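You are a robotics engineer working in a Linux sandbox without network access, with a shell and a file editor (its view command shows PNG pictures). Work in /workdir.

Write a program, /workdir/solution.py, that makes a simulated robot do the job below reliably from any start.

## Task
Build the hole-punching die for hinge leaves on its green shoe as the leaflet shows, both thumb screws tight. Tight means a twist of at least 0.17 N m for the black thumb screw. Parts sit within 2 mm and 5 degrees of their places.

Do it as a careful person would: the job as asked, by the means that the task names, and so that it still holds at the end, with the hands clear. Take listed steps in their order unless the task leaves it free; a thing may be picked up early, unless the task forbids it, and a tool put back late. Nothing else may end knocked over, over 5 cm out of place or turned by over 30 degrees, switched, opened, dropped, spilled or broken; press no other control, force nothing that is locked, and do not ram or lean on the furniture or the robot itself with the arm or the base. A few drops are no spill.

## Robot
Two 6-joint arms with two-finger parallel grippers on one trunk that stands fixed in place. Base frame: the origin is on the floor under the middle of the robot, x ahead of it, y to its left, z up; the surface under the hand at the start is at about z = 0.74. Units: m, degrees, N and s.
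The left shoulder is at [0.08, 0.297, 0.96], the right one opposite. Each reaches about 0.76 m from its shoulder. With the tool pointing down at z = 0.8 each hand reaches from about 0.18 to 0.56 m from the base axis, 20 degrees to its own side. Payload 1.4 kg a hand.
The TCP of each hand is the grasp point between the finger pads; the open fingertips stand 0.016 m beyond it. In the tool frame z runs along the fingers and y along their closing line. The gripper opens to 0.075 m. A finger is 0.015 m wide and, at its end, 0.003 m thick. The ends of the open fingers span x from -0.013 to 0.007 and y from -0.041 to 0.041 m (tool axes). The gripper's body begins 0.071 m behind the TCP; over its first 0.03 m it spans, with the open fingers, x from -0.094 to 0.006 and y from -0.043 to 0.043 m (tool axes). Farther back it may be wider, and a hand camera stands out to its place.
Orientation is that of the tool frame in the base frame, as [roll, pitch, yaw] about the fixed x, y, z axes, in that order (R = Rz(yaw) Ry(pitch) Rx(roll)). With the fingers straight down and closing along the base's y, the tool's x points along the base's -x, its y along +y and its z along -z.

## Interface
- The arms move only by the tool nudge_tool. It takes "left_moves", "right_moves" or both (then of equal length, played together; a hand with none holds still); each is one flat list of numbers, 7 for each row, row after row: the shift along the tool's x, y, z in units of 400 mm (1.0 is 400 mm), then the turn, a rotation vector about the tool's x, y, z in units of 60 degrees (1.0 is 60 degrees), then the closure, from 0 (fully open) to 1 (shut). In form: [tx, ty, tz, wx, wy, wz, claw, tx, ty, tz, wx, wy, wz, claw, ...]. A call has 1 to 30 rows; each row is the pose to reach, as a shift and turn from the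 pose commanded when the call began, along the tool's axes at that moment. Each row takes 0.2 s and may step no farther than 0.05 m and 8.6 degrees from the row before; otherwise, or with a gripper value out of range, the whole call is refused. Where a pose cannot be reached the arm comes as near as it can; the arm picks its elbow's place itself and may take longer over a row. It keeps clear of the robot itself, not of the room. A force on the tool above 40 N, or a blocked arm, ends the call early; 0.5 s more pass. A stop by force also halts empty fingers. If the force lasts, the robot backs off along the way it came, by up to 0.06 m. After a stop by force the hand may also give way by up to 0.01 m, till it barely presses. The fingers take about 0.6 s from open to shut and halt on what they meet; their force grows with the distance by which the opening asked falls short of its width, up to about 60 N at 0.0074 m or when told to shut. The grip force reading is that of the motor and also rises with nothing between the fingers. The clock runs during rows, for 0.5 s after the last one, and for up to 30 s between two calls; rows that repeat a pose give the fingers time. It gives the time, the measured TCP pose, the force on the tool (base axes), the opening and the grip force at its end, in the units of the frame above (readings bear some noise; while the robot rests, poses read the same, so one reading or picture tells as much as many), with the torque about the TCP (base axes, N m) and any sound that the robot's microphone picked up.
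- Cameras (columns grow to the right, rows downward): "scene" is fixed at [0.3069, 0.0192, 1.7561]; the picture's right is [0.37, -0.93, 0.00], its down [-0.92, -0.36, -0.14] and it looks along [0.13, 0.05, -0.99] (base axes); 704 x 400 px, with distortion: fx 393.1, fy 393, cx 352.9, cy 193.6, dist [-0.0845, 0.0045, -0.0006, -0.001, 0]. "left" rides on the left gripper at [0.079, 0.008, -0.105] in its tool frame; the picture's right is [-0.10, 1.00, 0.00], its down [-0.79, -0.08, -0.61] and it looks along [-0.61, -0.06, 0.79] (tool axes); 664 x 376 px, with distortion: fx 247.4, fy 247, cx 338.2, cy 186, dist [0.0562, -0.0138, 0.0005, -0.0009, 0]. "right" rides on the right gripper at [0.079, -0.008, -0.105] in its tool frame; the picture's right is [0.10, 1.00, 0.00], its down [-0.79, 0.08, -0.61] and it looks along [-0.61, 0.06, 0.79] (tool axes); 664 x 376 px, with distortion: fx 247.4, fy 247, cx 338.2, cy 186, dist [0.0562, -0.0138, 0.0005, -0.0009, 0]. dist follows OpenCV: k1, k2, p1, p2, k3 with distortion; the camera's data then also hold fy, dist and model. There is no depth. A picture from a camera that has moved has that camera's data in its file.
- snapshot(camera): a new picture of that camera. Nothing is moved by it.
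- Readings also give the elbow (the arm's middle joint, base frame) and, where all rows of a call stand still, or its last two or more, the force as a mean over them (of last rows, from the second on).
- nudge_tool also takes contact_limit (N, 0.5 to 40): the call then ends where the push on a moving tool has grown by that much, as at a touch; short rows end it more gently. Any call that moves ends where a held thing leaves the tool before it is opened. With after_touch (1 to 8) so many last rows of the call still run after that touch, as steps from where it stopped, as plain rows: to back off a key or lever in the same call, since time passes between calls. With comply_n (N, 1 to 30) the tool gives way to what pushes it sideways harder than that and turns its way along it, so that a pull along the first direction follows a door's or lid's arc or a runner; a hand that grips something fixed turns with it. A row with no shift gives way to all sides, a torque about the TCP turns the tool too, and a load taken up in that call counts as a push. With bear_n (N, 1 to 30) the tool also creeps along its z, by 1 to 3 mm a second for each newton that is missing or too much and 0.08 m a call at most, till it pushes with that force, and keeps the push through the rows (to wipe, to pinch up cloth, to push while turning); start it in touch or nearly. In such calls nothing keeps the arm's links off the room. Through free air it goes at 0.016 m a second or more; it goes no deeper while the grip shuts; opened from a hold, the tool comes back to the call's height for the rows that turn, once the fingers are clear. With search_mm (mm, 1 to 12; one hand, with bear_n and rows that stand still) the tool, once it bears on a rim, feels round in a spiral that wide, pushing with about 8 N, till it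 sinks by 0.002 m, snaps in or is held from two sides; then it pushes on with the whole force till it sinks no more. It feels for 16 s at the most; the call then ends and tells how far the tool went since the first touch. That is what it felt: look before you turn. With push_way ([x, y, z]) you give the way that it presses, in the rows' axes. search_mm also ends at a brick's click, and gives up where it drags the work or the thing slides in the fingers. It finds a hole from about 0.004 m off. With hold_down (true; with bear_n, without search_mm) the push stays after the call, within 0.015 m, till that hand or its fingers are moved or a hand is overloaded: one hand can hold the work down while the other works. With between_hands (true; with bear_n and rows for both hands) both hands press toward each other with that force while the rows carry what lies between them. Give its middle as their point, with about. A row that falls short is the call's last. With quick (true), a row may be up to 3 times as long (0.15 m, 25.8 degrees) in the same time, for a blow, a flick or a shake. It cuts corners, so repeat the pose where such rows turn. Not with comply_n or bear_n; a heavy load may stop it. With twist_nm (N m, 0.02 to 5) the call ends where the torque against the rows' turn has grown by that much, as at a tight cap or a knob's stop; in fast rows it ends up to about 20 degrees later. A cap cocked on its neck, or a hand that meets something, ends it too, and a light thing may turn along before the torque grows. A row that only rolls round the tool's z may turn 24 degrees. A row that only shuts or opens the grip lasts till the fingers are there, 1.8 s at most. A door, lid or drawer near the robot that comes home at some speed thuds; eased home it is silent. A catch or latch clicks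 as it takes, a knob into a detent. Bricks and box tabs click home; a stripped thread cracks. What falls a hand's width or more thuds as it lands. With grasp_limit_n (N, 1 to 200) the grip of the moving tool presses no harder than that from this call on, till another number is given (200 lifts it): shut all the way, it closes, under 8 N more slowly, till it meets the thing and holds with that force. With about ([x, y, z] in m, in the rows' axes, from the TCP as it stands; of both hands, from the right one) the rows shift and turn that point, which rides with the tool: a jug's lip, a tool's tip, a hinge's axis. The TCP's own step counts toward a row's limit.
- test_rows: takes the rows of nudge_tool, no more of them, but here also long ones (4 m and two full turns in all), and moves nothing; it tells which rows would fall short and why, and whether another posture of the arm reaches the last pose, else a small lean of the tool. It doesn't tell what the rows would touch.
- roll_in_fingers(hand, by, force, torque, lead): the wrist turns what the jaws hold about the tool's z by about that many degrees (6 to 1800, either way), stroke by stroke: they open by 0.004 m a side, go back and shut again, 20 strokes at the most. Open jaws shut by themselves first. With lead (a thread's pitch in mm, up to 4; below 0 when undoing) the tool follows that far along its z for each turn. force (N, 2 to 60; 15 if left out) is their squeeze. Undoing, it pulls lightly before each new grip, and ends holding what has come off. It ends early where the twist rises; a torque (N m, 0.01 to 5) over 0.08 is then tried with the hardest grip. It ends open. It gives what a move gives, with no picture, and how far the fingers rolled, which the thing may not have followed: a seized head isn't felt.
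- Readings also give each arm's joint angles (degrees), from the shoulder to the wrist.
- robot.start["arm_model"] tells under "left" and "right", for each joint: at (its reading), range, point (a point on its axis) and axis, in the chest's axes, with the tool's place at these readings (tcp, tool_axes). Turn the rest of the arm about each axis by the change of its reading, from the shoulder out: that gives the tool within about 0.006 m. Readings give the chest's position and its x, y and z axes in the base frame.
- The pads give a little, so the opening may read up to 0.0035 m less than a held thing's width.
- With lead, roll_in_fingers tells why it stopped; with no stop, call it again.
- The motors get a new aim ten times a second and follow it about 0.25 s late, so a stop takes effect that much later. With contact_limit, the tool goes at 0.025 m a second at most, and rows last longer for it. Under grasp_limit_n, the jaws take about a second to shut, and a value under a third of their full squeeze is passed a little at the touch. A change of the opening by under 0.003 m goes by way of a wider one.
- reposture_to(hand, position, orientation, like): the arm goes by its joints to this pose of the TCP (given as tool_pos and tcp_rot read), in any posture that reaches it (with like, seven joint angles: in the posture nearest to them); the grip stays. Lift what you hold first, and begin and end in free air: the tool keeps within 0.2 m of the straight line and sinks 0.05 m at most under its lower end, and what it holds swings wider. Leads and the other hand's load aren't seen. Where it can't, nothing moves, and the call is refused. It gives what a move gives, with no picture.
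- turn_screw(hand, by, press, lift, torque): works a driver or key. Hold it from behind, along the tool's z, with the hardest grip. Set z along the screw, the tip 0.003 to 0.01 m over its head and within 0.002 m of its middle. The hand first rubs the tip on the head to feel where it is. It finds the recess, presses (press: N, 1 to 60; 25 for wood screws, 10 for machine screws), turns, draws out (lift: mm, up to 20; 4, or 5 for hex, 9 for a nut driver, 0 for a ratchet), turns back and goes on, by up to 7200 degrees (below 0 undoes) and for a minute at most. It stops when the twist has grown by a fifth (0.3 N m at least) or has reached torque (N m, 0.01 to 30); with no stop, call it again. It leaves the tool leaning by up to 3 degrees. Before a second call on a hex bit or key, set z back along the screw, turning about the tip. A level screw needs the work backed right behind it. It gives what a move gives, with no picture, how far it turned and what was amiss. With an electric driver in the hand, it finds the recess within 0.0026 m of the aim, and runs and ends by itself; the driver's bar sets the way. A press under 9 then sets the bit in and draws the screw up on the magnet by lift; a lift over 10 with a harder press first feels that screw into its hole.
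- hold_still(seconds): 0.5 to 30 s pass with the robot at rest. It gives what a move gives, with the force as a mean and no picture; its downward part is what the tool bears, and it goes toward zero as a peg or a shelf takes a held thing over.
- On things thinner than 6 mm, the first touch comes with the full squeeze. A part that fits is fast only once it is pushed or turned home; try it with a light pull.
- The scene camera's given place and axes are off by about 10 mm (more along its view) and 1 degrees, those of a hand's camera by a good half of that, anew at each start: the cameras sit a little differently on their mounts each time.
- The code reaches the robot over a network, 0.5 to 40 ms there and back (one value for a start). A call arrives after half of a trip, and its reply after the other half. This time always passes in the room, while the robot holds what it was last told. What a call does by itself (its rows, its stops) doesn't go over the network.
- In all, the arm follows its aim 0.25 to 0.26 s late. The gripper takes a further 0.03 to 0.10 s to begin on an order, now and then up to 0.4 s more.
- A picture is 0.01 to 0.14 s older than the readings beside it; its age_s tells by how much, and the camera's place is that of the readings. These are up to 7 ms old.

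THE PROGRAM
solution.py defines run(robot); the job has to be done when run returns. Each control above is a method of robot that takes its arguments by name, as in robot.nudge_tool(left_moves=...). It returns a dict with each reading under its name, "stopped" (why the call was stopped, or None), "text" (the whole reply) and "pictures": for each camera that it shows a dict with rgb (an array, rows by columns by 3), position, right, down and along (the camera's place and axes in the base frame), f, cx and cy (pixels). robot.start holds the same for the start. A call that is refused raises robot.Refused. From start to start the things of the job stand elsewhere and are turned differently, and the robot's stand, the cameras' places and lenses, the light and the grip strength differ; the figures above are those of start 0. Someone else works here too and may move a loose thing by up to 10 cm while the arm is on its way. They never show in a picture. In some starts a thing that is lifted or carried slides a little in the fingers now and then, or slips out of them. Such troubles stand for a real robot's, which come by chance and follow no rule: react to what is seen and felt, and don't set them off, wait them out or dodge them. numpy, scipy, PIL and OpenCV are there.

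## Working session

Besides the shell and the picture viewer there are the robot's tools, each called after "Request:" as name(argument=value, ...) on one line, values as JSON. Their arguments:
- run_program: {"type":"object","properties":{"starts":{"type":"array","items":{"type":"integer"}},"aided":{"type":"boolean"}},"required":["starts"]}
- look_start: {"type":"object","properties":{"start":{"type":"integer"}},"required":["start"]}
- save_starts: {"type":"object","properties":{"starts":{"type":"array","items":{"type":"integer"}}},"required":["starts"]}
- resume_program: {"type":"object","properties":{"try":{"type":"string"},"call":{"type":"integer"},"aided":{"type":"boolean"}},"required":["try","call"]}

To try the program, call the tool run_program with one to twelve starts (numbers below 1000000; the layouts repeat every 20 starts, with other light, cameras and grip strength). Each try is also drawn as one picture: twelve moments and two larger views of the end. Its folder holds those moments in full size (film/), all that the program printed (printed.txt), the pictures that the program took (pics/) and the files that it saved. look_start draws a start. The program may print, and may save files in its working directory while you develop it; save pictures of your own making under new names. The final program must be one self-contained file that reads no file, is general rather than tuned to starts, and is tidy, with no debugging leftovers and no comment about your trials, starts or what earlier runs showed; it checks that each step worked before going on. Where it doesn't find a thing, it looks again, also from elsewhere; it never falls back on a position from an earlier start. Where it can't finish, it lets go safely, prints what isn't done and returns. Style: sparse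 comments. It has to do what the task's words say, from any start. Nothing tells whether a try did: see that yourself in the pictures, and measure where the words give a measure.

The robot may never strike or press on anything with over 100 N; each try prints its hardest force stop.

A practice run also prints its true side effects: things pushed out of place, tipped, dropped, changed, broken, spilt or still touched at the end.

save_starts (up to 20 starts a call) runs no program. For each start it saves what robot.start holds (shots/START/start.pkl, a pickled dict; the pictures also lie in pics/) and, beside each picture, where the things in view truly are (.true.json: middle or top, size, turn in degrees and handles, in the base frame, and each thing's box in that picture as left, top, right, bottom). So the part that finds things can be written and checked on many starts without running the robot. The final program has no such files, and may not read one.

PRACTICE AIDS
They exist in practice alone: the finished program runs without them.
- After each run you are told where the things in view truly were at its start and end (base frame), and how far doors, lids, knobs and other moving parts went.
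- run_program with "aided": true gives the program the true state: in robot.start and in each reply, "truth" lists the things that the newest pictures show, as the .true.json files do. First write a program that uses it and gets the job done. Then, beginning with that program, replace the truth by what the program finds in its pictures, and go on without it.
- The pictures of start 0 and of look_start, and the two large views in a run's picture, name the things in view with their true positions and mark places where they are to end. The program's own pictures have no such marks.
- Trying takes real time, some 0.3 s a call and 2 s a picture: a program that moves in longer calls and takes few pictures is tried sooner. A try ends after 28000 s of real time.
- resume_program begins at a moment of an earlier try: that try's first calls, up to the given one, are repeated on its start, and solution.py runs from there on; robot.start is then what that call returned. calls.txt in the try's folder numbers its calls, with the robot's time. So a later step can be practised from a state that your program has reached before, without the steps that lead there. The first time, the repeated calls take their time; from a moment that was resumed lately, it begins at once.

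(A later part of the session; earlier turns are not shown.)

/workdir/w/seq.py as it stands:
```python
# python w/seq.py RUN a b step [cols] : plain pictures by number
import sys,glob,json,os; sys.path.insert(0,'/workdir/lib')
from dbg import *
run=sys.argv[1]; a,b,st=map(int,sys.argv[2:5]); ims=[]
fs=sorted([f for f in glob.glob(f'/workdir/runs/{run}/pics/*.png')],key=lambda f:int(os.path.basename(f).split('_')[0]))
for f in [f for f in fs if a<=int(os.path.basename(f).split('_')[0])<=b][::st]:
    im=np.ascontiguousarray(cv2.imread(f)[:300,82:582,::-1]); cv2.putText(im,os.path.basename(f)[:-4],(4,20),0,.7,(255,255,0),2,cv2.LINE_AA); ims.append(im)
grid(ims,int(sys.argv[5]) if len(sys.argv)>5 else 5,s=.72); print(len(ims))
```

View /workdir/w/a.png

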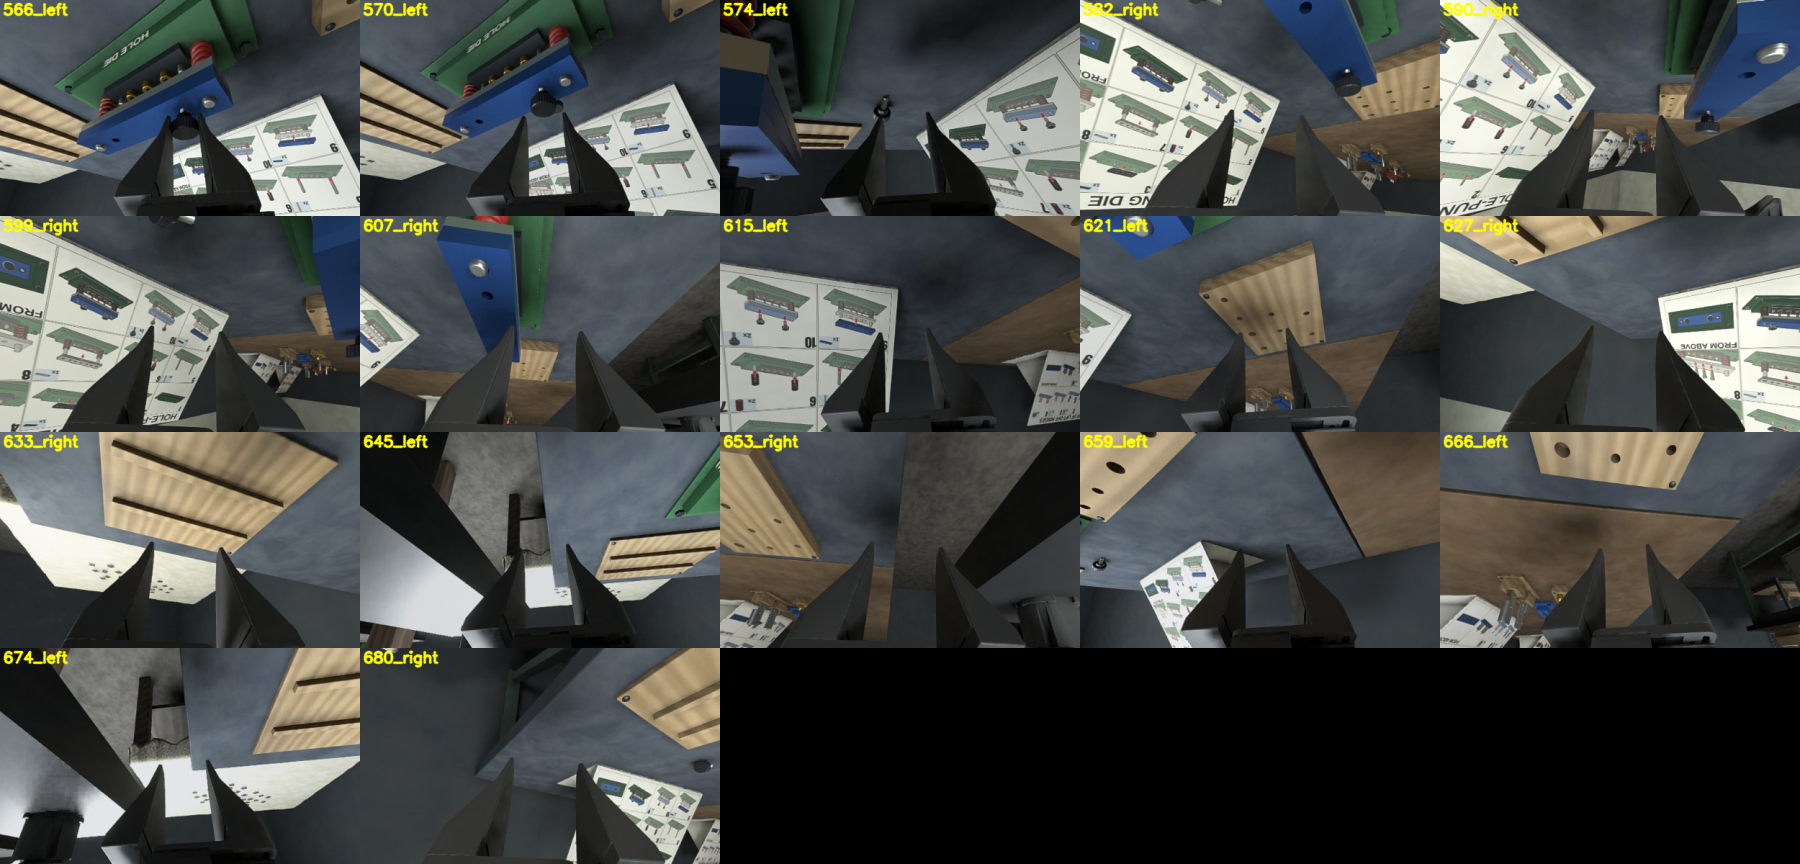

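```bash
cd /workdir; python w/seq.py 034_start149 682 880 2 6; sed -n '560,900p' runs/034_start149/calls.txt | grep -v "snapshot\|test_rows\|nudge_tool$" | head
```

```text
25
```

View /workdir/w/a.png

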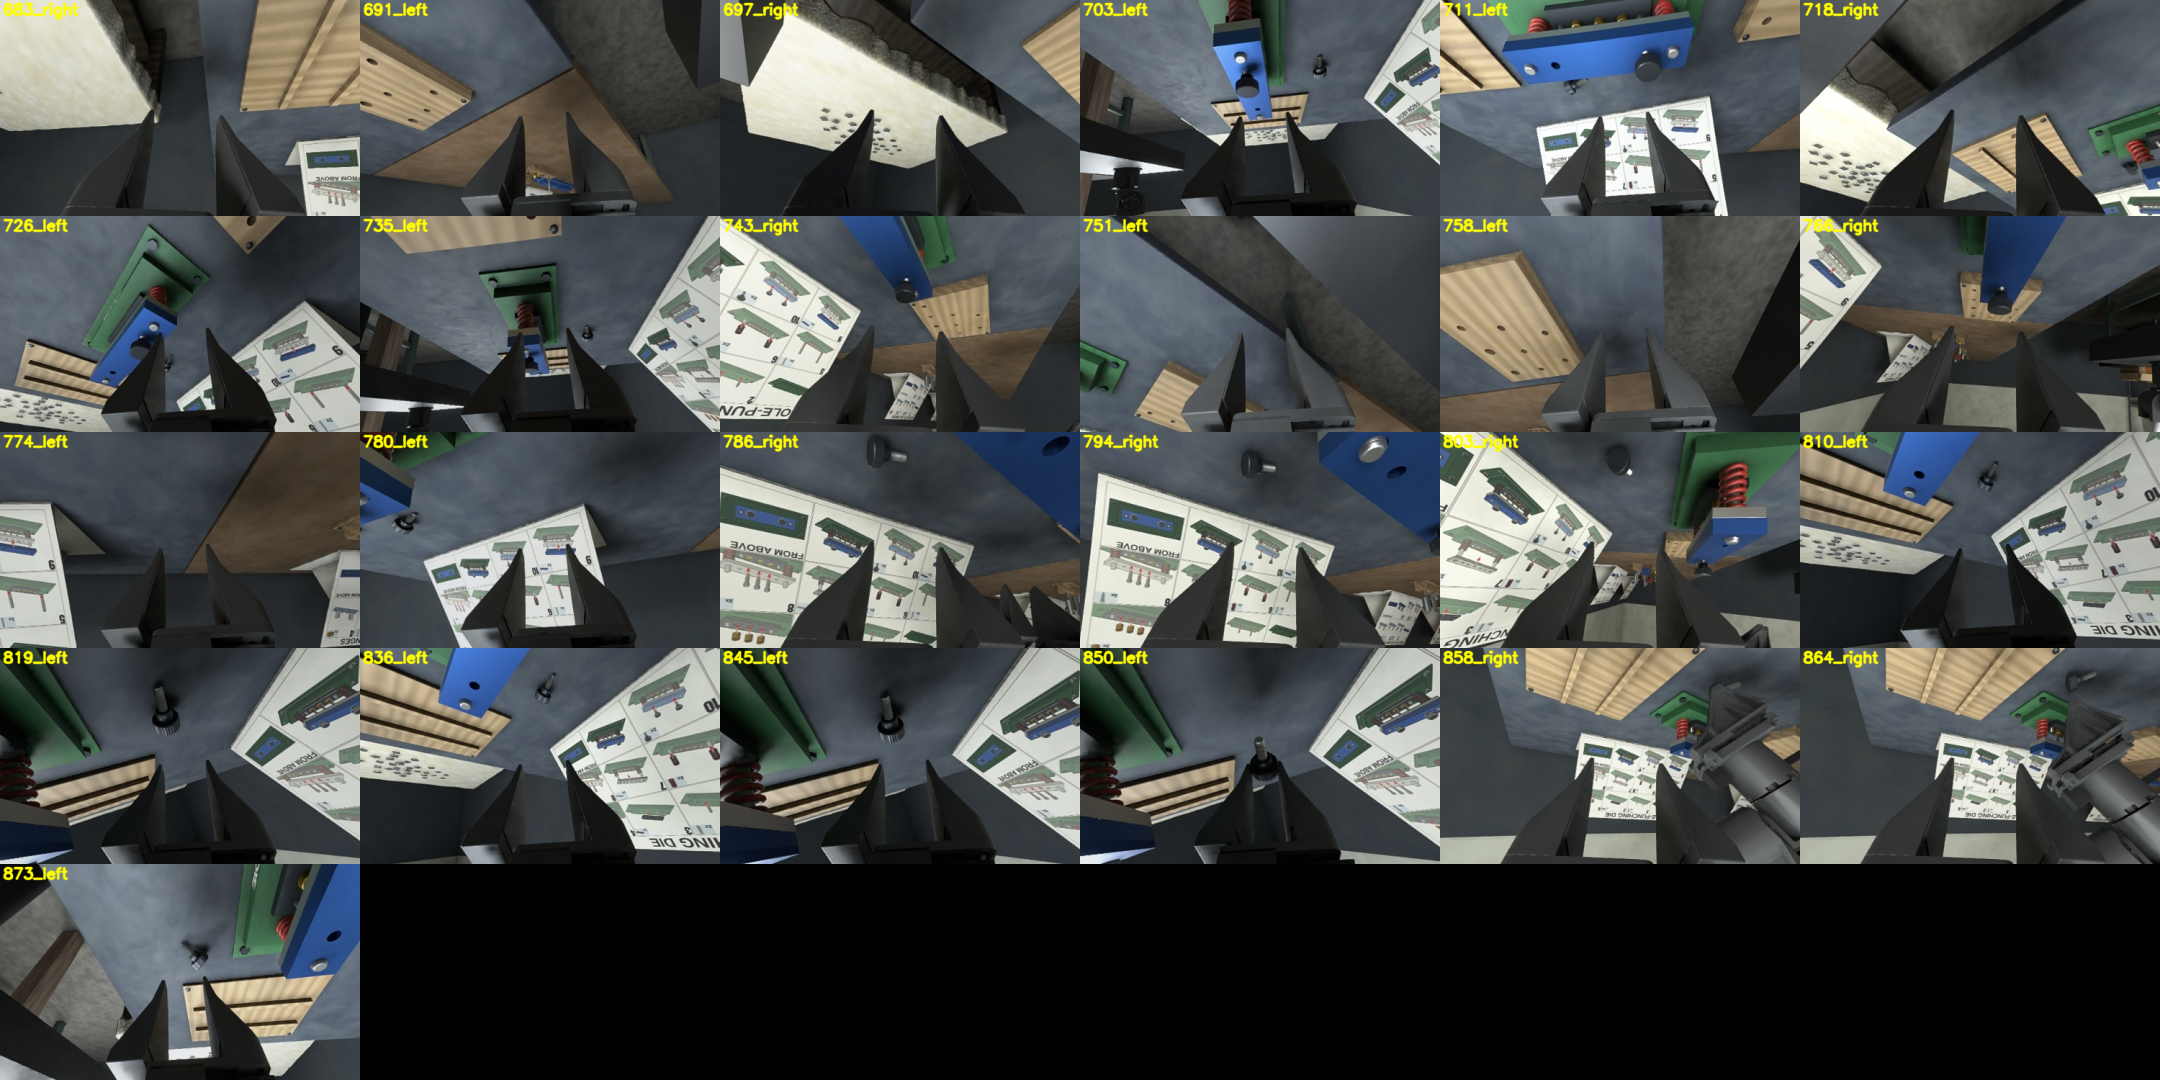

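```bash
cd /workdir; cmp solution.py w/final_034.py && echo same; wc solution.py; grep -n "open(\|pickle\|truth\|DEV\|imwrite\|\.save(" solution.py | head; ls; ls tries 2>/dev/null | tail -5
```

```text
same
  2728  17406 134878 solution.py
lib
pics
resume.txt
runs
shots
solution.py
src
start0
states
w
```

Request:
run_program(starts=[152,153,154,155,156,157,158,159,160,161,162,163], aided=false)

```text
start 152: the program ran to its end; ended at 1689 s after 950 calls; force stops 0; side effects: none; picture: runs/035_start152/film.png
truly, at the start (base frame, m): guide pillar middle [0.435, 0.23, 0.794], turned -90.0 degrees; dowel middle [0.435, 0.12, 0.766], turned -90.0 degrees; red die spring middle [0.247, 0.193, 0.763], turned 18.0 degrees; guide pillar middle [0.435, 0.17, 0.794], turned -90.0 degrees; dowel middle [0.435, 0.075, 0.766], turned -90.0 degrees; red die spring middle [0.28, -0.165, 0.763], turned -29.0 degrees; black die plate middle [0.338, -0.388, 0.763], turned -92.0 degrees; gold die bush middle [0.246, -0.256, 0.749], turned -128.0 degrees; gold die bush middle [0.306, -0.031, 0.749], turned 10.0 degrees; hole punch middle [0.53, -0.072, 0.76], turned -160.0 degrees; gold die bush middle [0.342, -0.196, 0.749], turned 179.0 degrees; silver punch plate middle [0.403, -0.392, 0.763], turned -91.0 degrees; blue top plate middle [0.496, -0.442, 0.764], turned -113.0 degrees; black thumb screw middle [0.21, 0.089, 0.759], turned 114.0 degrees; black thumb screw middle [0.367, -0.012, 0.769], turned 156.0 degrees; leaflet middle [0.666, -0.17, 0.873], turned -90.0 degrees
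truly, at the end (base frame, m): guide pillar middle [0.406, -0.053, 0.791], turned -125.0 degrees; red die spring middle [0.405, -0.197, 0.785], turned -92.0 degrees; guide pillar middle [0.405, -0.197, 0.791], turned -124.0 degrees; dowel middle [0.405, -0.079, 0.763], turned -108.0 degrees; red die spring middle [0.405, -0.053, 0.785], turned -44.0 degrees; black die plate middle [0.405, -0.125, 0.767], turned 90.0 degrees; gold die bush middle [0.405, -0.151, 0.771], turned -98.0 degrees; gold die bush middle [0.405, -0.125, 0.771], turned -10.0 degrees; gold die bush middle [0.404, -0.099, 0.771], turned -103.0 degrees; silver punch plate middle [0.405, -0.125, 0.813], turned 89.0 degrees; blue top plate middle [0.405, -0.125, 0.825], turned -91.0 degrees; black thumb screw middle [0.405, -0.171, 0.832], turned 104.0 degrees; black thumb screw middle [0.406, -0.079, 0.832], turned 95.0 degrees
Setback with the spring at 72 mm: the spring is not where it should be.
The die is built and both screws are tight.

start 153: the program ran to its end; ended at 1483 s after 866 calls; force stops 0; side effects: none; picture: runs/035_start153/film.png
truly, at the start (base frame, m): guide pillar middle [0.435, 0.38, 0.794], turned -90.0 degrees; dowel middle [0.435, 0.27, 0.766], turned -90.0 degrees; red die spring middle [0.299, 0.13, 0.763], turned -79.0 degrees; guide pillar middle [0.435, 0.32, 0.794], turned -90.0 degrees; dowel middle [0.435, 0.225, 0.766], turned -90.0 degrees; black die plate middle [0.316, -0.246, 0.763], turned -89.0 degrees; gold die bush middle [0.61, 0.2, 0.749], turned -109.0 degrees; hole punch middle [0.465, 0.297, 0.76], turned 100.0 degrees; gold die bush middle [0.465, -0.124, 0.749], turned -48.0 degrees; hole punch middle [0.226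, 0.144, 0.76], turned 29.0 degrees; gold die bush middle [0.235, -0.21, 0.749], turned -113.0 degrees; hole punch middle [0.348, 0.177, 0.76], turned 112.0 degrees; silver punch plate middle [0.451, -0.252, 0.763], turned -87.0 degrees; blue top plate middle [0.284, -0.064, 0.75], turned 42.0 degrees; black thumb screw middle [0.258, 0.184, 0.759], turned -103.0 degrees; black thumb screw middle [0.546, 0.043, 0.759], turned -90.0 degrees
truly, at the end (base frame, m): guide pillar middle [0.404, -0.047, 0.791], turned -146.0 degrees; dowel middle [0.405, -0.021, 0.763], turned -145.0 degrees; red die spring middle [0.406, 0.097, 0.785], turned -77.0 degrees; guide pillar middle [0.405, 0.097, 0.791], turned -124.0 degrees; red die spring middle [0.404, -0.047, 0.785], turned -163.0 degrees; black die plate middle [0.404, 0.025, 0.767], turned -90.0 degrees; gold die bush middle [0.405, -0.001, 0.771], turned -122.0 degrees; gold die bush middle [0.404, 0.025, 0.771], turned -35.0 degrees; gold die bush middle [0.405, 0.051, 0.771], turned 157.0 degrees; silver punch plate middle [0.405, 0.026, 0.813], turned -91.0 degrees; blue top plate middle [0.405, 0.026, 0.825], turned 89.0 degrees; black thumb screw middle [0.406, 0.072, 0.832], turned -135.0 degrees; black thumb screw middle [0.404, -0.02, 0.832], turned -116.0 degrees
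The die is built and both screws are tight.

start 154: the program ran to its end; ended at 1475 s after 863 calls; force stops 0; side effects: none; picture: runs/035_start154/film.png
truly, at the start (base frame, m): guide pillar middle [0.485, 0.43, 0.794], turned -90.0 degrees; dowel middle [0.485, 0.32, 0.766], turned -90.0 degrees; red die spring middle [0.337, 0.417, 0.763], turned 92.0 degrees; guide pillar middle [0.485, 0.37, 0.794], turned -90.0 degrees; dowel middle [0.485, 0.275, 0.766], turned -90.0 degrees; red die spring middle [0.344, 0.209, 0.763], turned 44.0 degrees; black die plate middle [0.368, -0.204, 0.763], turned -89.0 degrees; gold die bush middle [0.327, 0.05, 0.749], turned -120.0 degrees; hole punch middle [0.624, 0.147, 0.76], turned -111.0 degrees; gold die bush middle [0.352, 0.001, 0.749], turned -87.0 degrees; hole punch middle [0.301, 0.108, 0.76], turned 90.0 degrees; gold die bush middle [0.258, 0.249, 0.749], turned 158.0 degrees; hole punch middle [0.581, 0.236, 0.76], turned 73.0 degrees; silver punch plate middle [0.438, -0.194, 0.763], turned -83.0 degrees; blue top plate middle [0.304, -0.085, 0.747], turned 90.0 degrees; black thumb screw middle [0.399, 0.24, 0.759], turned -167.0 degrees
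truly, at the end (base frame, m): guide pillar middle [0.454, 0.003, 0.791], turned -147.0 degrees; dowel middle [0.455, 0.029, 0.763], turned -130.0 degrees; red die spring middle [0.456, 0.147, 0.785], turned 50.0 degrees; guide pillar middle [0.456, 0.147, 0.791], turned -124.0 degrees; dowel middle [0.455, 0.121, 0.763], turned -112.0 degrees; red die spring middle [0.454, 0.003, 0.785], turned 18.0 degrees; black die plate middle [0.455, 0.075, 0.767], turned -90.0 degrees; gold die bush middle [0.454, 0.075, 0.771], turned -105.0 degrees; gold die bush middle [0.454, 0.049, 0.771], turned -116.0 degrees; gold die bush middle [0.455, 0.1, 0.771], turned 97.0 degrees; silver punch plate middle [0.455, 0.076, 0.813], turned -91.0 degrees; blue top plate middle [0.455, 0.076, 0.825], turned 89.0 degrees; black thumb screw middle [0.453, 0.03, 0.832], turned 147.0 degrees; black thumb screw middle [0.456, 0.122, 0.832], turned 15.0 degrees
Setback with the punch plate at 0 mm: the hand has met something.
The die is built and both screws are tight.

start 155: the program ran to its end; ended at 1579 s after 885 calls; force stops 0; side effects: none; picture: runs/035_start155/film.png
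truly, at the start (base frame, m): guide pillar middle [0.535, 0.28, 0.794], turned -90.0 degrees; dowel middle [0.535, 0.17, 0.766], turned -90.0 degrees; red die spring middle [0.401, -0.063, 0.763], turned -85.0 degrees; guide pillar middle [0.535, 0.22, 0.794], turned -90.0 degrees; dowel middle [0.535, 0.125, 0.766], turned -90.0 degrees; red die spring middle [0.317, 0.233, 0.763], turned 124.0 degrees; black die plate middle [0.42, -0.345, 0.763], turned -90.0 degrees; gold die bush middle [0.575, 0.079, 0.749], turned 103.0 degrees; hole punch middle [0.431, 0.032, 0.76], turned 11.0 degrees; gold die bush middle [0.617, -0.041, 0.749], turned 15.0 degrees; hole punch middle [0.337, 0.154, 0.76], turned 43.0 degrees; gold die bush middle [0.34, -0.023, 0.749], turned -54.0 degrees; hole punch middle [0.374, -0.108, 0.76], turned 136.0 degrees; silver punch plate middle [0.509, -0.347, 0.763], turned -93.0 degrees; blue top plate middle [0.579, -0.307, 0.765], turned 91.0 degrees; black thumb screw middle [0.637, 0.323, 0.759], turned -123.0 degrees
truly, at the end (base frame, m): guide pillar middle [0.505, -0.147, 0.791], turned -138.0 degrees; dowel middle [0.505, -0.029, 0.763], turned -116.0 degrees; red die spring middle [0.506, -0.003, 0.785], turned -84.0 degrees; guide pillar middle [0.506, -0.003, 0.791], turned -125.0 degrees; dowel middle [0.505, -0.121, 0.763], turned -121.0 degrees; red die spring middle [0.504, -0.147, 0.785], turned 83.0 degrees; black die plate middle [0.505, -0.075, 0.767], turned 90.0 degrees; gold die bush middle [0.505, -0.049, 0.771], turned 75.0 degrees; gold die bush middle [0.505, -0.101, 0.771], turned 54.0 degrees; gold die bush middle [0.505, -0.075, 0.771], turned -76.0 degrees; silver punch plate middle [0.506, -0.075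, 0.813], turned 89.0 degrees; blue top plate middle [0.505, -0.075, 0.825], turned -91.0 degrees; black thumb screw middle [0.505, -0.121, 0.832], turned 168.0 degrees; black thumb screw middle [0.506, -0.029, 0.832], turned 79.0 degrees
The die is built and both screws are tight.

start 156: the program ran to its end; ended at 1501 s after 866 calls; force stops 0; side effects: none; picture: runs/035_start156/film.png
truly, at the start (base frame, m): guide pillar middle [0.485, 0.28, 0.794], turned -90.0 degrees; dowel middle [0.485, 0.17, 0.766], turned -90.0 degrees; red die spring middle [0.582, -0.129, 0.763], turned 179.0 degrees; guide pillar middle [0.485, 0.22, 0.794], turned -90.0 degrees; dowel middle [0.485, 0.125, 0.766], turned -90.0 degrees; red die spring middle [0.435, 0.091, 0.763], turned -59.0 degrees; black die plate middle [0.37, -0.345, 0.763], turned -90.0 degrees; gold die bush middle [0.559, -0.038, 0.749], turned 12.0 degrees; hole punch middle [0.246, 0.195, 0.76], turned -102.0 degrees; gold die bush middle [0.347, -0.131, 0.749], turned -30.0 degrees; hole punch middle [0.5, -0.085, 0.765], turned -80.0 degrees; gold die bush middle [0.278, -0.329, 0.749], turned 12.0 degrees; hole punch middle [0.259, 0.073, 0.76], turned 46.0 degrees; silver punch plate middle [0.445, -0.345, 0.763], turned -90.0 degrees; blue top plate middle [0.506, -0.281, 0.763], turned 92.0 degrees; black thumb screw middle [0.557, 0.041, 0.759], turned -160.0 degrees
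truly, at the end (base frame, m): guide pillar middle [0.455, -0.003, 0.791], turned -125.0 degrees; dowel middle [0.455, -0.121, 0.763], turned -150.0 degrees; red die spring middle [0.455, -0.003, 0.785], turned -173.0 degrees; guide pillar middle [0.454, -0.147, 0.791], turned -125.0 degrees; dowel middle [0.455, -0.029, 0.763], turned -112.0 degrees; red die spring middle [0.454, -0.147, 0.785], turned -116.0 degrees; black die plate middle [0.455, -0.076, 0.767], turned 90.0 degrees; gold die bush middle [0.454, -0.102, 0.771], turned 62.0 degrees; gold die bush middle [0.454, -0.076, 0.771], turned -66.0 degrees; gold die bush middle [0.455, -0.05, 0.771], turned 109.0 degrees; silver punch plate middle [0.455, -0.074, 0.813], turned 89.0 degrees; blue top plate middle [0.454, -0.075, 0.825], turned 89.0 degrees; black thumb screw middle [0.454, -0.12, 0.832], turned 157.0 degrees; black thumb screw middle [0.456, -0.028, 0.832], turned -51.0 degrees
Setback with the spring at 72 mm: the spring is not where it should be.
The die is built and both screws are tight.

start 157: the program ran to its end; ended at 1955 s after 1143 calls; force stops 0; side effects: none; picture: runs/035_start157/film.png
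truly, at the start (base frame, m): guide pillar middle [0.535, 0.43, 0.794], turned -90.0 degrees; dowel middle [0.535, 0.32, 0.766], turned -90.0 degrees; red die spring middle [0.363, 0.091, 0.763], turned -158.0 degrees; guide pillar middle [0.535, 0.37, 0.794], turned -90.0 degrees; dowel middle [0.535, 0.275, 0.766], turned -90.0 degrees; red die spring middle [0.364, 0.272, 0.763], turned -26.0 degrees; black die plate middle [0.44, -0.169, 0.763], turned -91.0 degrees; gold die bush middle [0.351, 0.035, 0.749], turned -174.0 degrees; hole punch middle [0.634, 0.251, 0.76], turned 140.0 degrees; gold die bush middle [0.428, 0.008, 0.749], turned 1.0 degrees; hole punch middle [0.738, 0.294, 0.76], turned 108.0 degrees; gold die bush middle [0.335, -0.16, 0.749], turned -176.0 degrees; hole punch middle [0.632, 0.363, 0.76], turned 151.0 degrees; silver punch plate middle [0.514, -0.186, 0.763], turned -90.0 degrees; blue top plate middle [0.628, -0.183, 0.753], turned 87.0 degrees; black thumb screw middle [0.37, 0.178, 0.759], turned 10.0 degrees
truly, at the end (base frame, m): guide pillar middle [0.504, 0.003, 0.791], turned -147.0 degrees; dowel middle [0.505, 0.121, 0.763], turned -124.0 degrees; red die spring middle [0.504, 0.003, 0.785], turned -155.0 degrees; guide pillar middle [0.505, 0.147, 0.791], turned -125.0 degrees; dowel middle [0.505, 0.029, 0.763], turned -106.0 degrees; red die spring middle [0.506, 0.147, 0.785], turned -47.0 degrees; black die plate middle [0.505, 0.075, 0.767], turned -90.0 degrees; gold die bush middle [0.505, 0.075, 0.771], turned -121.0 degrees; gold die bush middle [0.505, 0.101, 0.771], turned -23.0 degrees; gold die bush middle [0.504, 0.049, 0.771], turned -156.0 degrees; silver punch plate middle [0.504, 0.076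, 0.813], turned -91.0 degrees; blue top plate middle [0.504, 0.076, 0.825], turned 89.0 degrees; black thumb screw middle [0.505, 0.122, 0.832], turned -22.0 degrees; black thumb screw middle [0.503, 0.03, 0.832], turned -73.0 degrees
Setback with the bush at 0 mm: the bush is not where it should be.
Setback with the punch plate at 0 mm: the hand has met something.
Setback with the punch plate at 0 mm: the hand has met something.
Setback with the punch plate at 0 mm: the hand has met something.
Setback with the punch plate at 0 mm: the hand has met something.
Setback with the punch plate at 0 mm: the hand has met something.
The die is built and both screws are tight.

start 158: the program ran to its end; ended at 1894 s after 1083 calls; force stops 0; side effects: none; picture: runs/035_start158/film.png
truly, at the start (base frame, m): guide pillar middle [0.435, 0.33, 0.794], turned -90.0 degrees; dowel middle [0.435, 0.22, 0.766], turned -90.0 degrees; red die spring middle [0.298, 0.011, 0.763], turned 164.0 degrees; guide pillar middle [0.435, 0.27, 0.794], turned -90.0 degrees; dowel middle [0.435, 0.175, 0.766], turned -90.0 degrees; red die spring middle [0.546, -0.011, 0.763], turned -128.0 degrees; black die plate middle [0.314, -0.296, 0.763], turned -89.0 degrees; gold die bush middle [0.509, 0.06, 0.749], turned -19.0 degrees; hole punch middle [0.433, 0.124, 0.745], turned -180.0 degrees; gold die bush middle [0.522, 0.135, 0.749], turned -98.0 degrees; hole punch middle [0.395, 0.377, 0.76], turned 43.0 degrees; gold die bush middle [0.307, 0.109, 0.749], turned 101.0 degrees; hole punch middle [0.349, 0.125, 0.76], turned -106.0 degrees; silver punch plate middle [0.384, -0.29, 0.763], turned -92.0 degrees; blue top plate middle [0.553, -0.351,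 0.753], turned -132.0 degrees; black thumb screw middle [0.261, 0.097, 0.759], turned -145.0 degrees
truly, at the end (base frame, m): guide pillar middle [0.405, 0.047, 0.791], turned -130.0 degrees; dowel middle [0.405, -0.071, 0.763], turned -140.0 degrees; red die spring middle [0.405, 0.047, 0.785], turned -180.0 degrees; guide pillar middle [0.405, -0.097, 0.791], turned -124.0 degrees; dowel middle [0.405, 0.021, 0.763], turned -110.0 degrees; red die spring middle [0.405, -0.098, 0.785], turned -114.0 degrees; black die plate middle [0.405, -0.025, 0.767], turned -90.0 degrees; gold die bush middle [0.404, -0.051, 0.771], turned -57.0 degrees; gold die bush middle [0.405, 0.0, 0.771], turned -143.0 degrees; gold die bush middle [0.404, -0.026, 0.771], turned 159.0 degrees; silver punch plate middle [0.405, -0.025, 0.813], turned -91.0 degrees; blue top plate middle [0.405, -0.025, 0.825], turned -91.0 degrees; black thumb screw middle [0.405, 0.021, 0.832], turned -159.0 degrees; black thumb screw middle [0.404, -0.071, 0.832], turned -21.0 degrees
Setback with the punch at 26 mm: the punch does not go in.
Setback with the punch at -26 mm: the punch is not where it should be.
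The die is built and both screws are tight.

start 159: the program ran to its end; ended at 1889 s after 1089 calls; force stops 0; side effects: none; picture: runs/035_start159/film.png
truly, at the start (base frame, m): guide pillar middle [0.485, 0.43, 0.794], turned -90.0 degrees; dowel middle [0.485, 0.32, 0.766], turned -90.0 degrees; red die spring middle [0.344, 0.365, 0.763], turned 84.0 degrees; guide pillar middle [0.485, 0.37, 0.794], turned -90.0 degrees; dowel middle [0.485, 0.275, 0.766], turned -90.0 degrees; red die spring middle [0.556, 0.148, 0.763], turned 4.0 degrees; black die plate middle [0.378, -0.2, 0.763], turned -85.0 degrees; gold die bush middle [0.539, 0.201, 0.749], turned 148.0 degrees; hole punch middle [0.415, 0.245, 0.76], turned 25.0 degrees; hole punch middle [0.584, 0.311, 0.76], turned -59.0 degrees; gold die bush middle [0.519, -0.044, 0.749], turned 91.0 degrees; hole punch middle [0.29, 0.103, 0.76], turned 79.0 degrees; silver punch plate middle [0.45, -0.191, 0.763], turned -89.0 degrees; blue top plate middle [0.566, -0.184, 0.766], turned 87.0 degrees; black thumb screw middle [0.283, 0.244, 0.759], turned -170.0 degrees; black thumb screw middle [0.293, 0.19, 0.759], turned 94.0 degrees
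truly, at the end (base frame, m): guide pillar middle [0.455, 0.147, 0.791], turned -124.0 degrees; dowel middle [0.455, 0.029, 0.763], turned -124.0 degrees; red die spring middle [0.456, 0.147, 0.785], turned 47.0 degrees; guide pillar middle [0.454, 0.003, 0.791], turned -130.0 degrees; red die spring middle [0.454, 0.003, 0.785], turned -22.0 degrees; black die plate middle [0.455, 0.075, 0.767], turned -90.0 degrees; gold die bush middle [0.455, 0.049, 0.771], turned -143.0 degrees; silver punch plate middle [0.454, 0.075, 0.813], turned -91.0 degrees; blue top plate middle [0.454, 0.075, 0.825], turned -91.0 degrees; black thumb screw middle [0.454, 0.029, 0.832], turned 154.0 degrees; black thumb screw middle [0.455, 0.121, 0.832], turned 79.0 degrees
The die is built and both screws are tight.

start 160: the program ran to its end; ended at 1676 s after 976 calls; force stops 0; side effects: none; picture: runs/035_start160/film.png
truly, at the start (base frame, m): dowel middle [0.535, 0.27, 0.766], turned -90.0 degrees; red die spring middle [0.327, 0.079, 0.763], turned 47.0 degrees; guide pillar middle [0.535, 0.32, 0.794], turned -90.0 degrees; dowel middle [0.535, 0.225, 0.766], turned -90.0 degrees; red die spring middle [0.594, 0.181, 0.763], turned 21.0 degrees; black die plate middle [0.416, -0.271, 0.763], turned -92.0 degrees; gold die bush middle [0.325, 0.253, 0.749], turned 68.0 degrees; hole punch middle [0.37, 0.261, 0.76], turned 102.0 degrees; gold die bush middle [0.606, 0.023, 0.749], turned 16.0 degrees; hole punch middle [0.449, 0.025, 0.76], turned -137.0 degrees; gold die bush middle [0.666, 0.104, 0.749], turned -34.0 degrees; hole punch middle [0.375, 0.056, 0.76], turned 165.0 degrees; silver punch plate middle [0.485, -0.247, 0.763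], turned -86.0 degrees; blue top plate middle [0.57, -0.114, 0.754], turned -99.0 degrees; black thumb screw middle [0.338, 0.311, 0.759], turned 18.0 degrees; black thumb screw middle [0.36, 0.173, 0.759], turned 74.0 degrees
truly, at the end (base frame, m): guide pillar middle [0.505, 0.097, 0.791], turned -124.0 degrees; dowel middle [0.505, -0.021, 0.763], turned -123.0 degrees; red die spring middle [0.505, 0.097, 0.785], turned 61.0 degrees; guide pillar middle [0.504, -0.047, 0.791], turned -125.0 degrees; dowel middle [0.505, 0.071, 0.763], turned -100.0 degrees; red die spring middle [0.504, -0.047, 0.785], turned 31.0 degrees; black die plate middle [0.505, 0.024, 0.767], turned -90.0 degrees; gold die bush middle [0.505, 0.024, 0.771], turned 47.0 degrees; gold die bush middle [0.505, 0.05, 0.771], turned -12.0 degrees; gold die bush middle [0.504, -0.002, 0.771], turned -72.0 degrees; silver punch plate middle [0.504, 0.025, 0.813], turned -91.0 degrees; blue top plate middle [0.504, 0.025, 0.825], turned -91.0 degrees; black thumb screw middle [0.505, 0.071, 0.832], turned -61.0 degrees; black thumb screw middle [0.503, -0.021, 0.832], turned -144.0 degrees
Setback with the spring at -72 mm: stopped in row 8 (left hand): the held thing left the tool; the commanded pose is now the measured one.
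Setback with the spring at -72 mm: the spring is not where it should be.
Setback with the screw at 46 mm: the screw is not where it should be.
Setback with the screw at -46 mm: the screw does not go in.
The die is built and both screws are tight.

start 161: the program ran to its end; ended at 1718 s after 992 calls; force stops 0; side effects: none; picture: runs/035_start161/film.png
truly, at the start (base frame, m): guide pillar middle [0.535, 0.43, 0.794], turned -90.0 degrees; dowel middle [0.535, 0.32, 0.766], turned -90.0 degrees; red die spring middle [0.412, -0.059, 0.763], turned -103.0 degrees; guide pillar middle [0.535, 0.37, 0.794], turned -90.0 degrees; dowel middle [0.535, 0.275, 0.766], turned -90.0 degrees; red die spring middle [0.61, 0.448, 0.763], turned 81.0 degrees; black die plate middle [0.413, -0.188, 0.763], turned -90.0 degrees; gold die bush middle [0.45, 0.246, 0.749], turned -151.0 degrees; hole punch middle [0.329, 0.395, 0.76], turned -32.0 degrees; gold die bush middle [0.621, 0.061, 0.749], turned 54.0 degrees; hole punch middle [0.551, 0.04, 0.765], turned -52.0 degrees; gold die bush middle [0.313, -0.121, 0.749], turned 12.0 degrees; hole punch middle [0.544, 0.231, 0.745], turned -106.0 degrees; silver punch plate middle [0.506, -0.193, 0.763], turned -82.0 degrees; blue top plate middle [0.346, -0.005, 0.747], turned -80.0 degrees; black thumb screw middle [0.387, 0.159, 0.759], turned 117.0 degrees
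truly, at the end (base frame, m): guide pillar middle [0.504, 0.003, 0.791], turned -141.0 degrees; dowel middle [0.505, 0.121, 0.763], turned -124.0 degrees; red die spring middle [0.506, 0.148, 0.785], turned -76.0 degrees; guide pillar middle [0.505, 0.147, 0.791], turned -124.0 degrees; dowel middle [0.505, 0.029, 0.763], turned -124.0 degrees; red die spring middle [0.504, 0.003, 0.785], turned 36.0 degrees; black die plate middle [0.504, 0.075, 0.767], turned -90.0 degrees; gold die bush middle [0.505, 0.049, 0.771], turned 168.0 degrees; gold die bush middle [0.505, 0.101, 0.771], turned 45.0 degrees; gold die bush middle [0.505, 0.075, 0.771], turned 45.0 degrees; silver punch plate middle [0.505, 0.076, 0.813], turned -91.0 degrees; blue top plate middle [0.505, 0.076, 0.825], turned -91.0 degrees; black thumb screw middle [0.505, 0.122, 0.832], turned 95.0 degrees; black thumb screw middle [0.504, 0.03, 0.832], turned 153.0 degrees
Setback with the bush at -26 mm: the arm fell short.
Setback with the bush at -26 mm: the arm fell short.
Setback with the punch plate at 0 mm: the hand has met something.
Setback with the punch plate at 0 mm: the hand has met something.
The die is built and both screws are tight.

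start 162: the program ran to its end; ended at 1601 s after 923 calls; force stops 0; side effects: none; picture: runs/035_start162/film.png
truly, at the start (base frame, m): guide pillar middle [0.535, 0.33, 0.794], turned -90.0 degrees; dowel middle [0.535, 0.22, 0.766], turned -90.0 degrees; red die spring middle [0.33, -0.011, 0.763], turned -46.0 degrees; guide pillar middle [0.535, 0.27, 0.794], turned -90.0 degrees; dowel middle [0.535, 0.175, 0.766], turned -90.0 degrees; red die spring middle [0.403, -0.031, 0.763], turned -69.0 degrees; black die plate middle [0.419, -0.283, 0.763], turned -91.0 degrees; gold die bush middle [0.365, -0.104, 0.749], turned 28.0 degrees; hole punch middle [0.3, 0.192, 0.76], turned 68.0 degrees; gold die bush middle [0.398, -0.07, 0.749], turned 90.0 degrees; hole punch middle [0.379, 0.102, 0.76], turned 179.0 degrees; gold die bush middle [0.322, -0.076, 0.749], turned -135.0 degrees; hole punch middle [0.463, 0.123, 0.76], turned -142.0 degrees; silver punch plate middle [0.486, -0.303, 0.763], turned -91.0 degrees; blue top plate middle [0.59, -0.125, 0.752], turned 65.0 degrees; black thumb screw middle [0.344, 0.235, 0.759], turned 117.0 degrees
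truly, at the end (base frame, m): guide pillar middle [0.505, -0.097, 0.791], turned -134.0 degrees; dowel middle [0.505, -0.071, 0.763], turned -124.0 degrees; red die spring middle [0.506, 0.047, 0.785], turned -32.0 degrees; guide pillar middle [0.506, 0.047, 0.791], turned -124.0 degrees; dowel middle [0.505, 0.021, 0.763], turned -101.0 degrees; red die spring middle [0.505, -0.097, 0.785], turned -114.0 degrees; black die plate middle [0.504, -0.025, 0.767], turned -90.0 degrees; gold die bush middle [0.504, -0.025, 0.771], turned 33.0 degrees; gold die bush middle [0.504, 0.001, 0.771], turned 94.0 degrees; gold die bush middle [0.504, -0.051, 0.771], turned -94.0 degrees; silver punch plate middle [0.506, -0.024, 0.813], turned 89.0 degrees; blue top plate middle [0.505, -0.024, 0.825], turned 89.0 degrees; black thumb screw middle [0.506, 0.022, 0.832], turned 73.0 degrees; black thumb screw middle [0.505, -0.07, 0.832], turned -83.0 degrees
Setback with the spring at -72 mm: the spring is not where it should be.
Setback with the punch plate at 0 mm: the hand has met something.
Setback with the punch plate at 0 mm: the hand has met something.
Setback with the punch at 26 mm: the arm fell short.
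The die is built and both screws are tight.

start 163: the program ran to its end; ended at 1630 s after 930 calls; force stops 0; side effects: none; picture: runs/035_start163/film.png
truly, at the start (base frame, m): guide pillar middle [0.535, 0.23, 0.794], turned -90.0 degrees; dowel middle [0.535, 0.12, 0.766], turned -90.0 degrees; red die spring middle [0.386, 0.051, 0.763], turned -68.0 degrees; guide pillar middle [0.535, 0.17, 0.794], turned -90.0 degrees; dowel middle [0.535, 0.075, 0.766], turned -90.0 degrees; red die spring middle [0.317, 0.137, 0.763], turned -59.0 degrees; black die plate middle [0.424, -0.389, 0.763], turned -93.0 degrees; gold die bush middle [0.527, 0.03, 0.749], turned 103.0 degrees; hole punch middle [0.63, 0.049, 0.76], turned -40.0 degrees; gold die bush middle [0.652, -0.307, 0.749], turned -11.0 degrees; hole punch middle [0.368, -0.034, 0.76], turned 81.0 degrees; gold die bush middle [0.416, -0.244, 0.749], turned -27.0 degrees; hole punch middle [0.369, 0.209, 0.76], turned 62.0 degrees; silver punch plate middle [0.492, -0.389, 0.763], turned -85.0 degrees; blue top plate middle [0.627, -0.472, 0.754], turned 19.0 degrees; black thumb screw middle [0.384, -0.075, 0.759], turned -36.0 degrees
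truly, at the end (base frame, m): guide pillar middle [0.505, -0.197, 0.791], turned -124.0 degrees; dowel middle [0.505, -0.171, 0.763], turned -112.0 degrees; red die spring middle [0.505, -0.053, 0.785], turned -85.0 degrees; guide pillar middle [0.505, -0.053, 0.791], turned -125.0 degrees; dowel middle [0.505, -0.079, 0.763], turned -106.0 degrees; red die spring middle [0.505, -0.197, 0.785], turned -102.0 degrees; black die plate middle [0.504, -0.126, 0.767], turned 90.0 degrees; gold die bush middle [0.505, -0.151, 0.771], turned 73.0 degrees; gold die bush middle [0.504, -0.1, 0.771], turned 52.0 degrees; gold die bush middle [0.504, -0.126, 0.771], turned -20.0 degrees; silver punch plate middle [0.505, -0.125, 0.813], turned -90.0 degrees; blue top plate middle [0.505, -0.125, 0.825], turned 89.0 degrees; black thumb screw middle [0.506, -0.079, 0.832], turned -66.0 degrees; black thumb screw middle [0.505, -0.171, 0.832], turned -79.0 degrees
Setback with tightening the screw at 46 mm: stopped in row 9 (right hand): the held thing left the tool; the commanded pose is now the measured one.
Setback with tightening the screw at -46 mm: stopped in row 9 (right hand): the held thing left the tool; the commanded pose is now the measured one.
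The die is built and both screws are tight.
```

```bash
cd /workdir; python w/heads.py 035; cp w/a.png w/heads035.png; python w/side.py 035; cp w/a.png w/side035.png; ls runs/035_start163; tail -60 runs/035_start163/calls.txt | cut -c1-220
```

```text
calls.txt
film
film.png
pics
printed.txt
solution.py
871 1521.6 s snapshot
872 1523.4 s nudge_tool
873 1524.5 s nudge_tool
874 1524.6 s snapshot
875 1526.8 s nudge_tool
876 1527.9 s nudge_tool
877 1527.9 s snapshot
878 1530.1 s nudge_tool
879 1531.2 s nudge_tool
880 1531.3 s snapshot
881 1533.1 s nudge_tool
882 1534.1 s test_rows
883 1538.5 s nudge_tool
884 1538.5 s snapshot
885 1538.5 s test_rows
886 1543.5 s nudge_tool
887 1543.5 s snapshot
888 1543.6 s test_rows
889 1549.6 s nudge_tool
890 1555.9 s nudge_tool
891 1556.0 s snapshot
892 1562.1 s nudge_tool
893 1568.7 s nudge_tool
894 1569.6 s nudge_tool
895 1569.7 s snapshot
896 1572.9 s nudge_tool
897 1575.0 s nudge_tool
898 1576.2 s nudge_tool
899 1576.2 s snapshot
900 1578.3 s nudge_tool
901 1579.4 s nudge_tool
902 1579.5 s snapshot
903 1581.0 s nudge_tool
904 1582.2 s nudge_tool
905 1582.2 s snapshot
906 1584.0 s nudge_tool
907 1585.1 s nudge_tool
908 1585.2 s snapshot
909 1587.2 s nudge_tool
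910 1588.3 s nudge_tool
911 1588.3 s snapshot
912 1591.0 s nudge_tool
913 1592.2 s nudge_tool
914 1592.2 s snapshot
915 1595.1 s nudge_tool
916 1596.2 s nudge_tool
917 1596.3 s snapshot
918 1598.1 s nudge_tool
919 1599.0 s test_rows
920 1604.2 s nudge_tool
921 1604.2 s snapshot
922 1604.2 s test_rows
923 1609.2 s nudge_tool
924 1609.2 s snapshot
925 1609.2 s test_rows
926 1615.3 s nudge_tool
927 1621.6 s nudge_tool
928 1621.6 s snapshot
929 1627.8 s nudge_tool
930 1629.9 s nudge_tool
```

```bash
cd /workdir; grep -n "def " src/f_job.py; grep -n "tighten" src/*.py
```

```text
25:def mirrored(arm, pose, shift=0):
30:def hover_of(body):
34:def cocked(body):
42:    def __init__(self, base, point, turn=EYE, guides=()):
45:    def home(self):
48:    def tops(self):
53:    def entry(self):
59:    def station(self, body):
63:    def admit(self, body):
71:    def depth(self, body):
74:    def aimed(self, body, aim, like, depth=None):
79:    def offset(self, body):
85:def on_table(world, X):
91:def table_stands(body, turns):
108:def stands_for(body):
127:    def __init__(self, random, capture, span=0.):
134:    def distance(self, a, b):
138:    def chance(self, offset):
141:    def missed(self, offset):
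146:def carrying(body, p, R, like):
156:    def __init__(self, robot):
165:    def other(self, arm):
170:    def relief(self, floor=.04):
173:    def regain(self, arm):
185:    def back_off(self, arm):
195:    def route(self, arm, p, R):
203:    def gap(self, arm, path):
207:    def travel(self, arm, p, R, onward=()):
215:    def park(self, arm):
219:    def rise(self, arm, gap=.012):
223:    def lower(self, arm, p, R):
237:    def look(self, arms, focus=None):
249:    def sweep(self, shift):
262:    def survey(self):
281:    def find_fixture(self, kind, views, yaws):
295:    def refit(self, views):
302:    def missing(self):
305:    def find_parts(self, search, sure):
320:    def seek(self, kind=None, least=FAIR):
339:    def examine(self, middle, count, half, sure):
346:    def peer(self, target, count):
362:    def settle(self, body):
385:    def watch(self, worker, targets, path):
410:    def eyes_on(self, worker, points, path):
416:    def take(self, body, arm, grasp):
438:    def lift(self, arm):
442:    def lose(self, body):
448:    def check_load(self, arm):
457:    def sight_load(self, arm, eyes, shift, turn):
465:    def put(self, arm, place):
490:    def insert(self, arm, place, like, eyes):
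517:    def thread(self, arm, place, like, eyes):
544:    def poise(self, arm, place, hunt, like):
559:    def push_home(self, arm, place, aim, like, eyes):
574:    def peg_enters(self, arm, place):
582:    def plate_enters(self, arm, place, eyes):
599:    def is_down(self, arm, place, eyes, share):
608:    def stir(self, scale=1):
621:    def let_go(self, arm):
629:    def seat(self, arm, place):
633:    def confirm(self, body, place, eyes):
647:    def riders(self, kind, place):
652:    def check_guide(self, guide):
670:    def work_in(self, arm, place):
681:    def has_dropped_in(self, kind, place):
697:    def put_down(self, arm, place):
708:    def swing_about(self, screw):
725:    def tighten(self, screw):
756:    def stroke(self, arm, screw, poses, idle):
769:    def sight_screw(self, arm, screw):
779:    def check_top(self):
789:    def stray(self, screw):
793:    def centre(self):
802:    def nudge(self, screw, way):
830:    def shaken(self, cost):
834:    def attitude(self, arm, place):
844:    def leaving(self, body, place, grasps, wanted=True):
848:    def ways_on(self, body, seat, grasps, wanted=True):
858:    def choose_top(self, body, seat):
868:    def fetch(self, bodies, seat):
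897:    def deliver(self, arm, seat):
914:    def drop_off(self, arm):
929:    def set_down(self, arm):
939:    def loose(self, kind=None):
942:    def move_aside(self, bodies):
954:    def free(self, bodies):
963:    def uncover(self, kind):
973:    def review(self, body):
983:    def advance(self):
1016:    def open_seats(self):
1021:    def undone(self):
1026:    def build(self):
1048:    def retire(self):
1059:def run(robot):
src/f_job.py:725:    def tighten(self, screw):
src/f_job.py:989:            return self.tighten(slack[0]) if slack else self.centre()
src/f_job.py:1022:        slack = [f'tightening the screw at {b.seat.point[1] / MM:.0f} mm'
```

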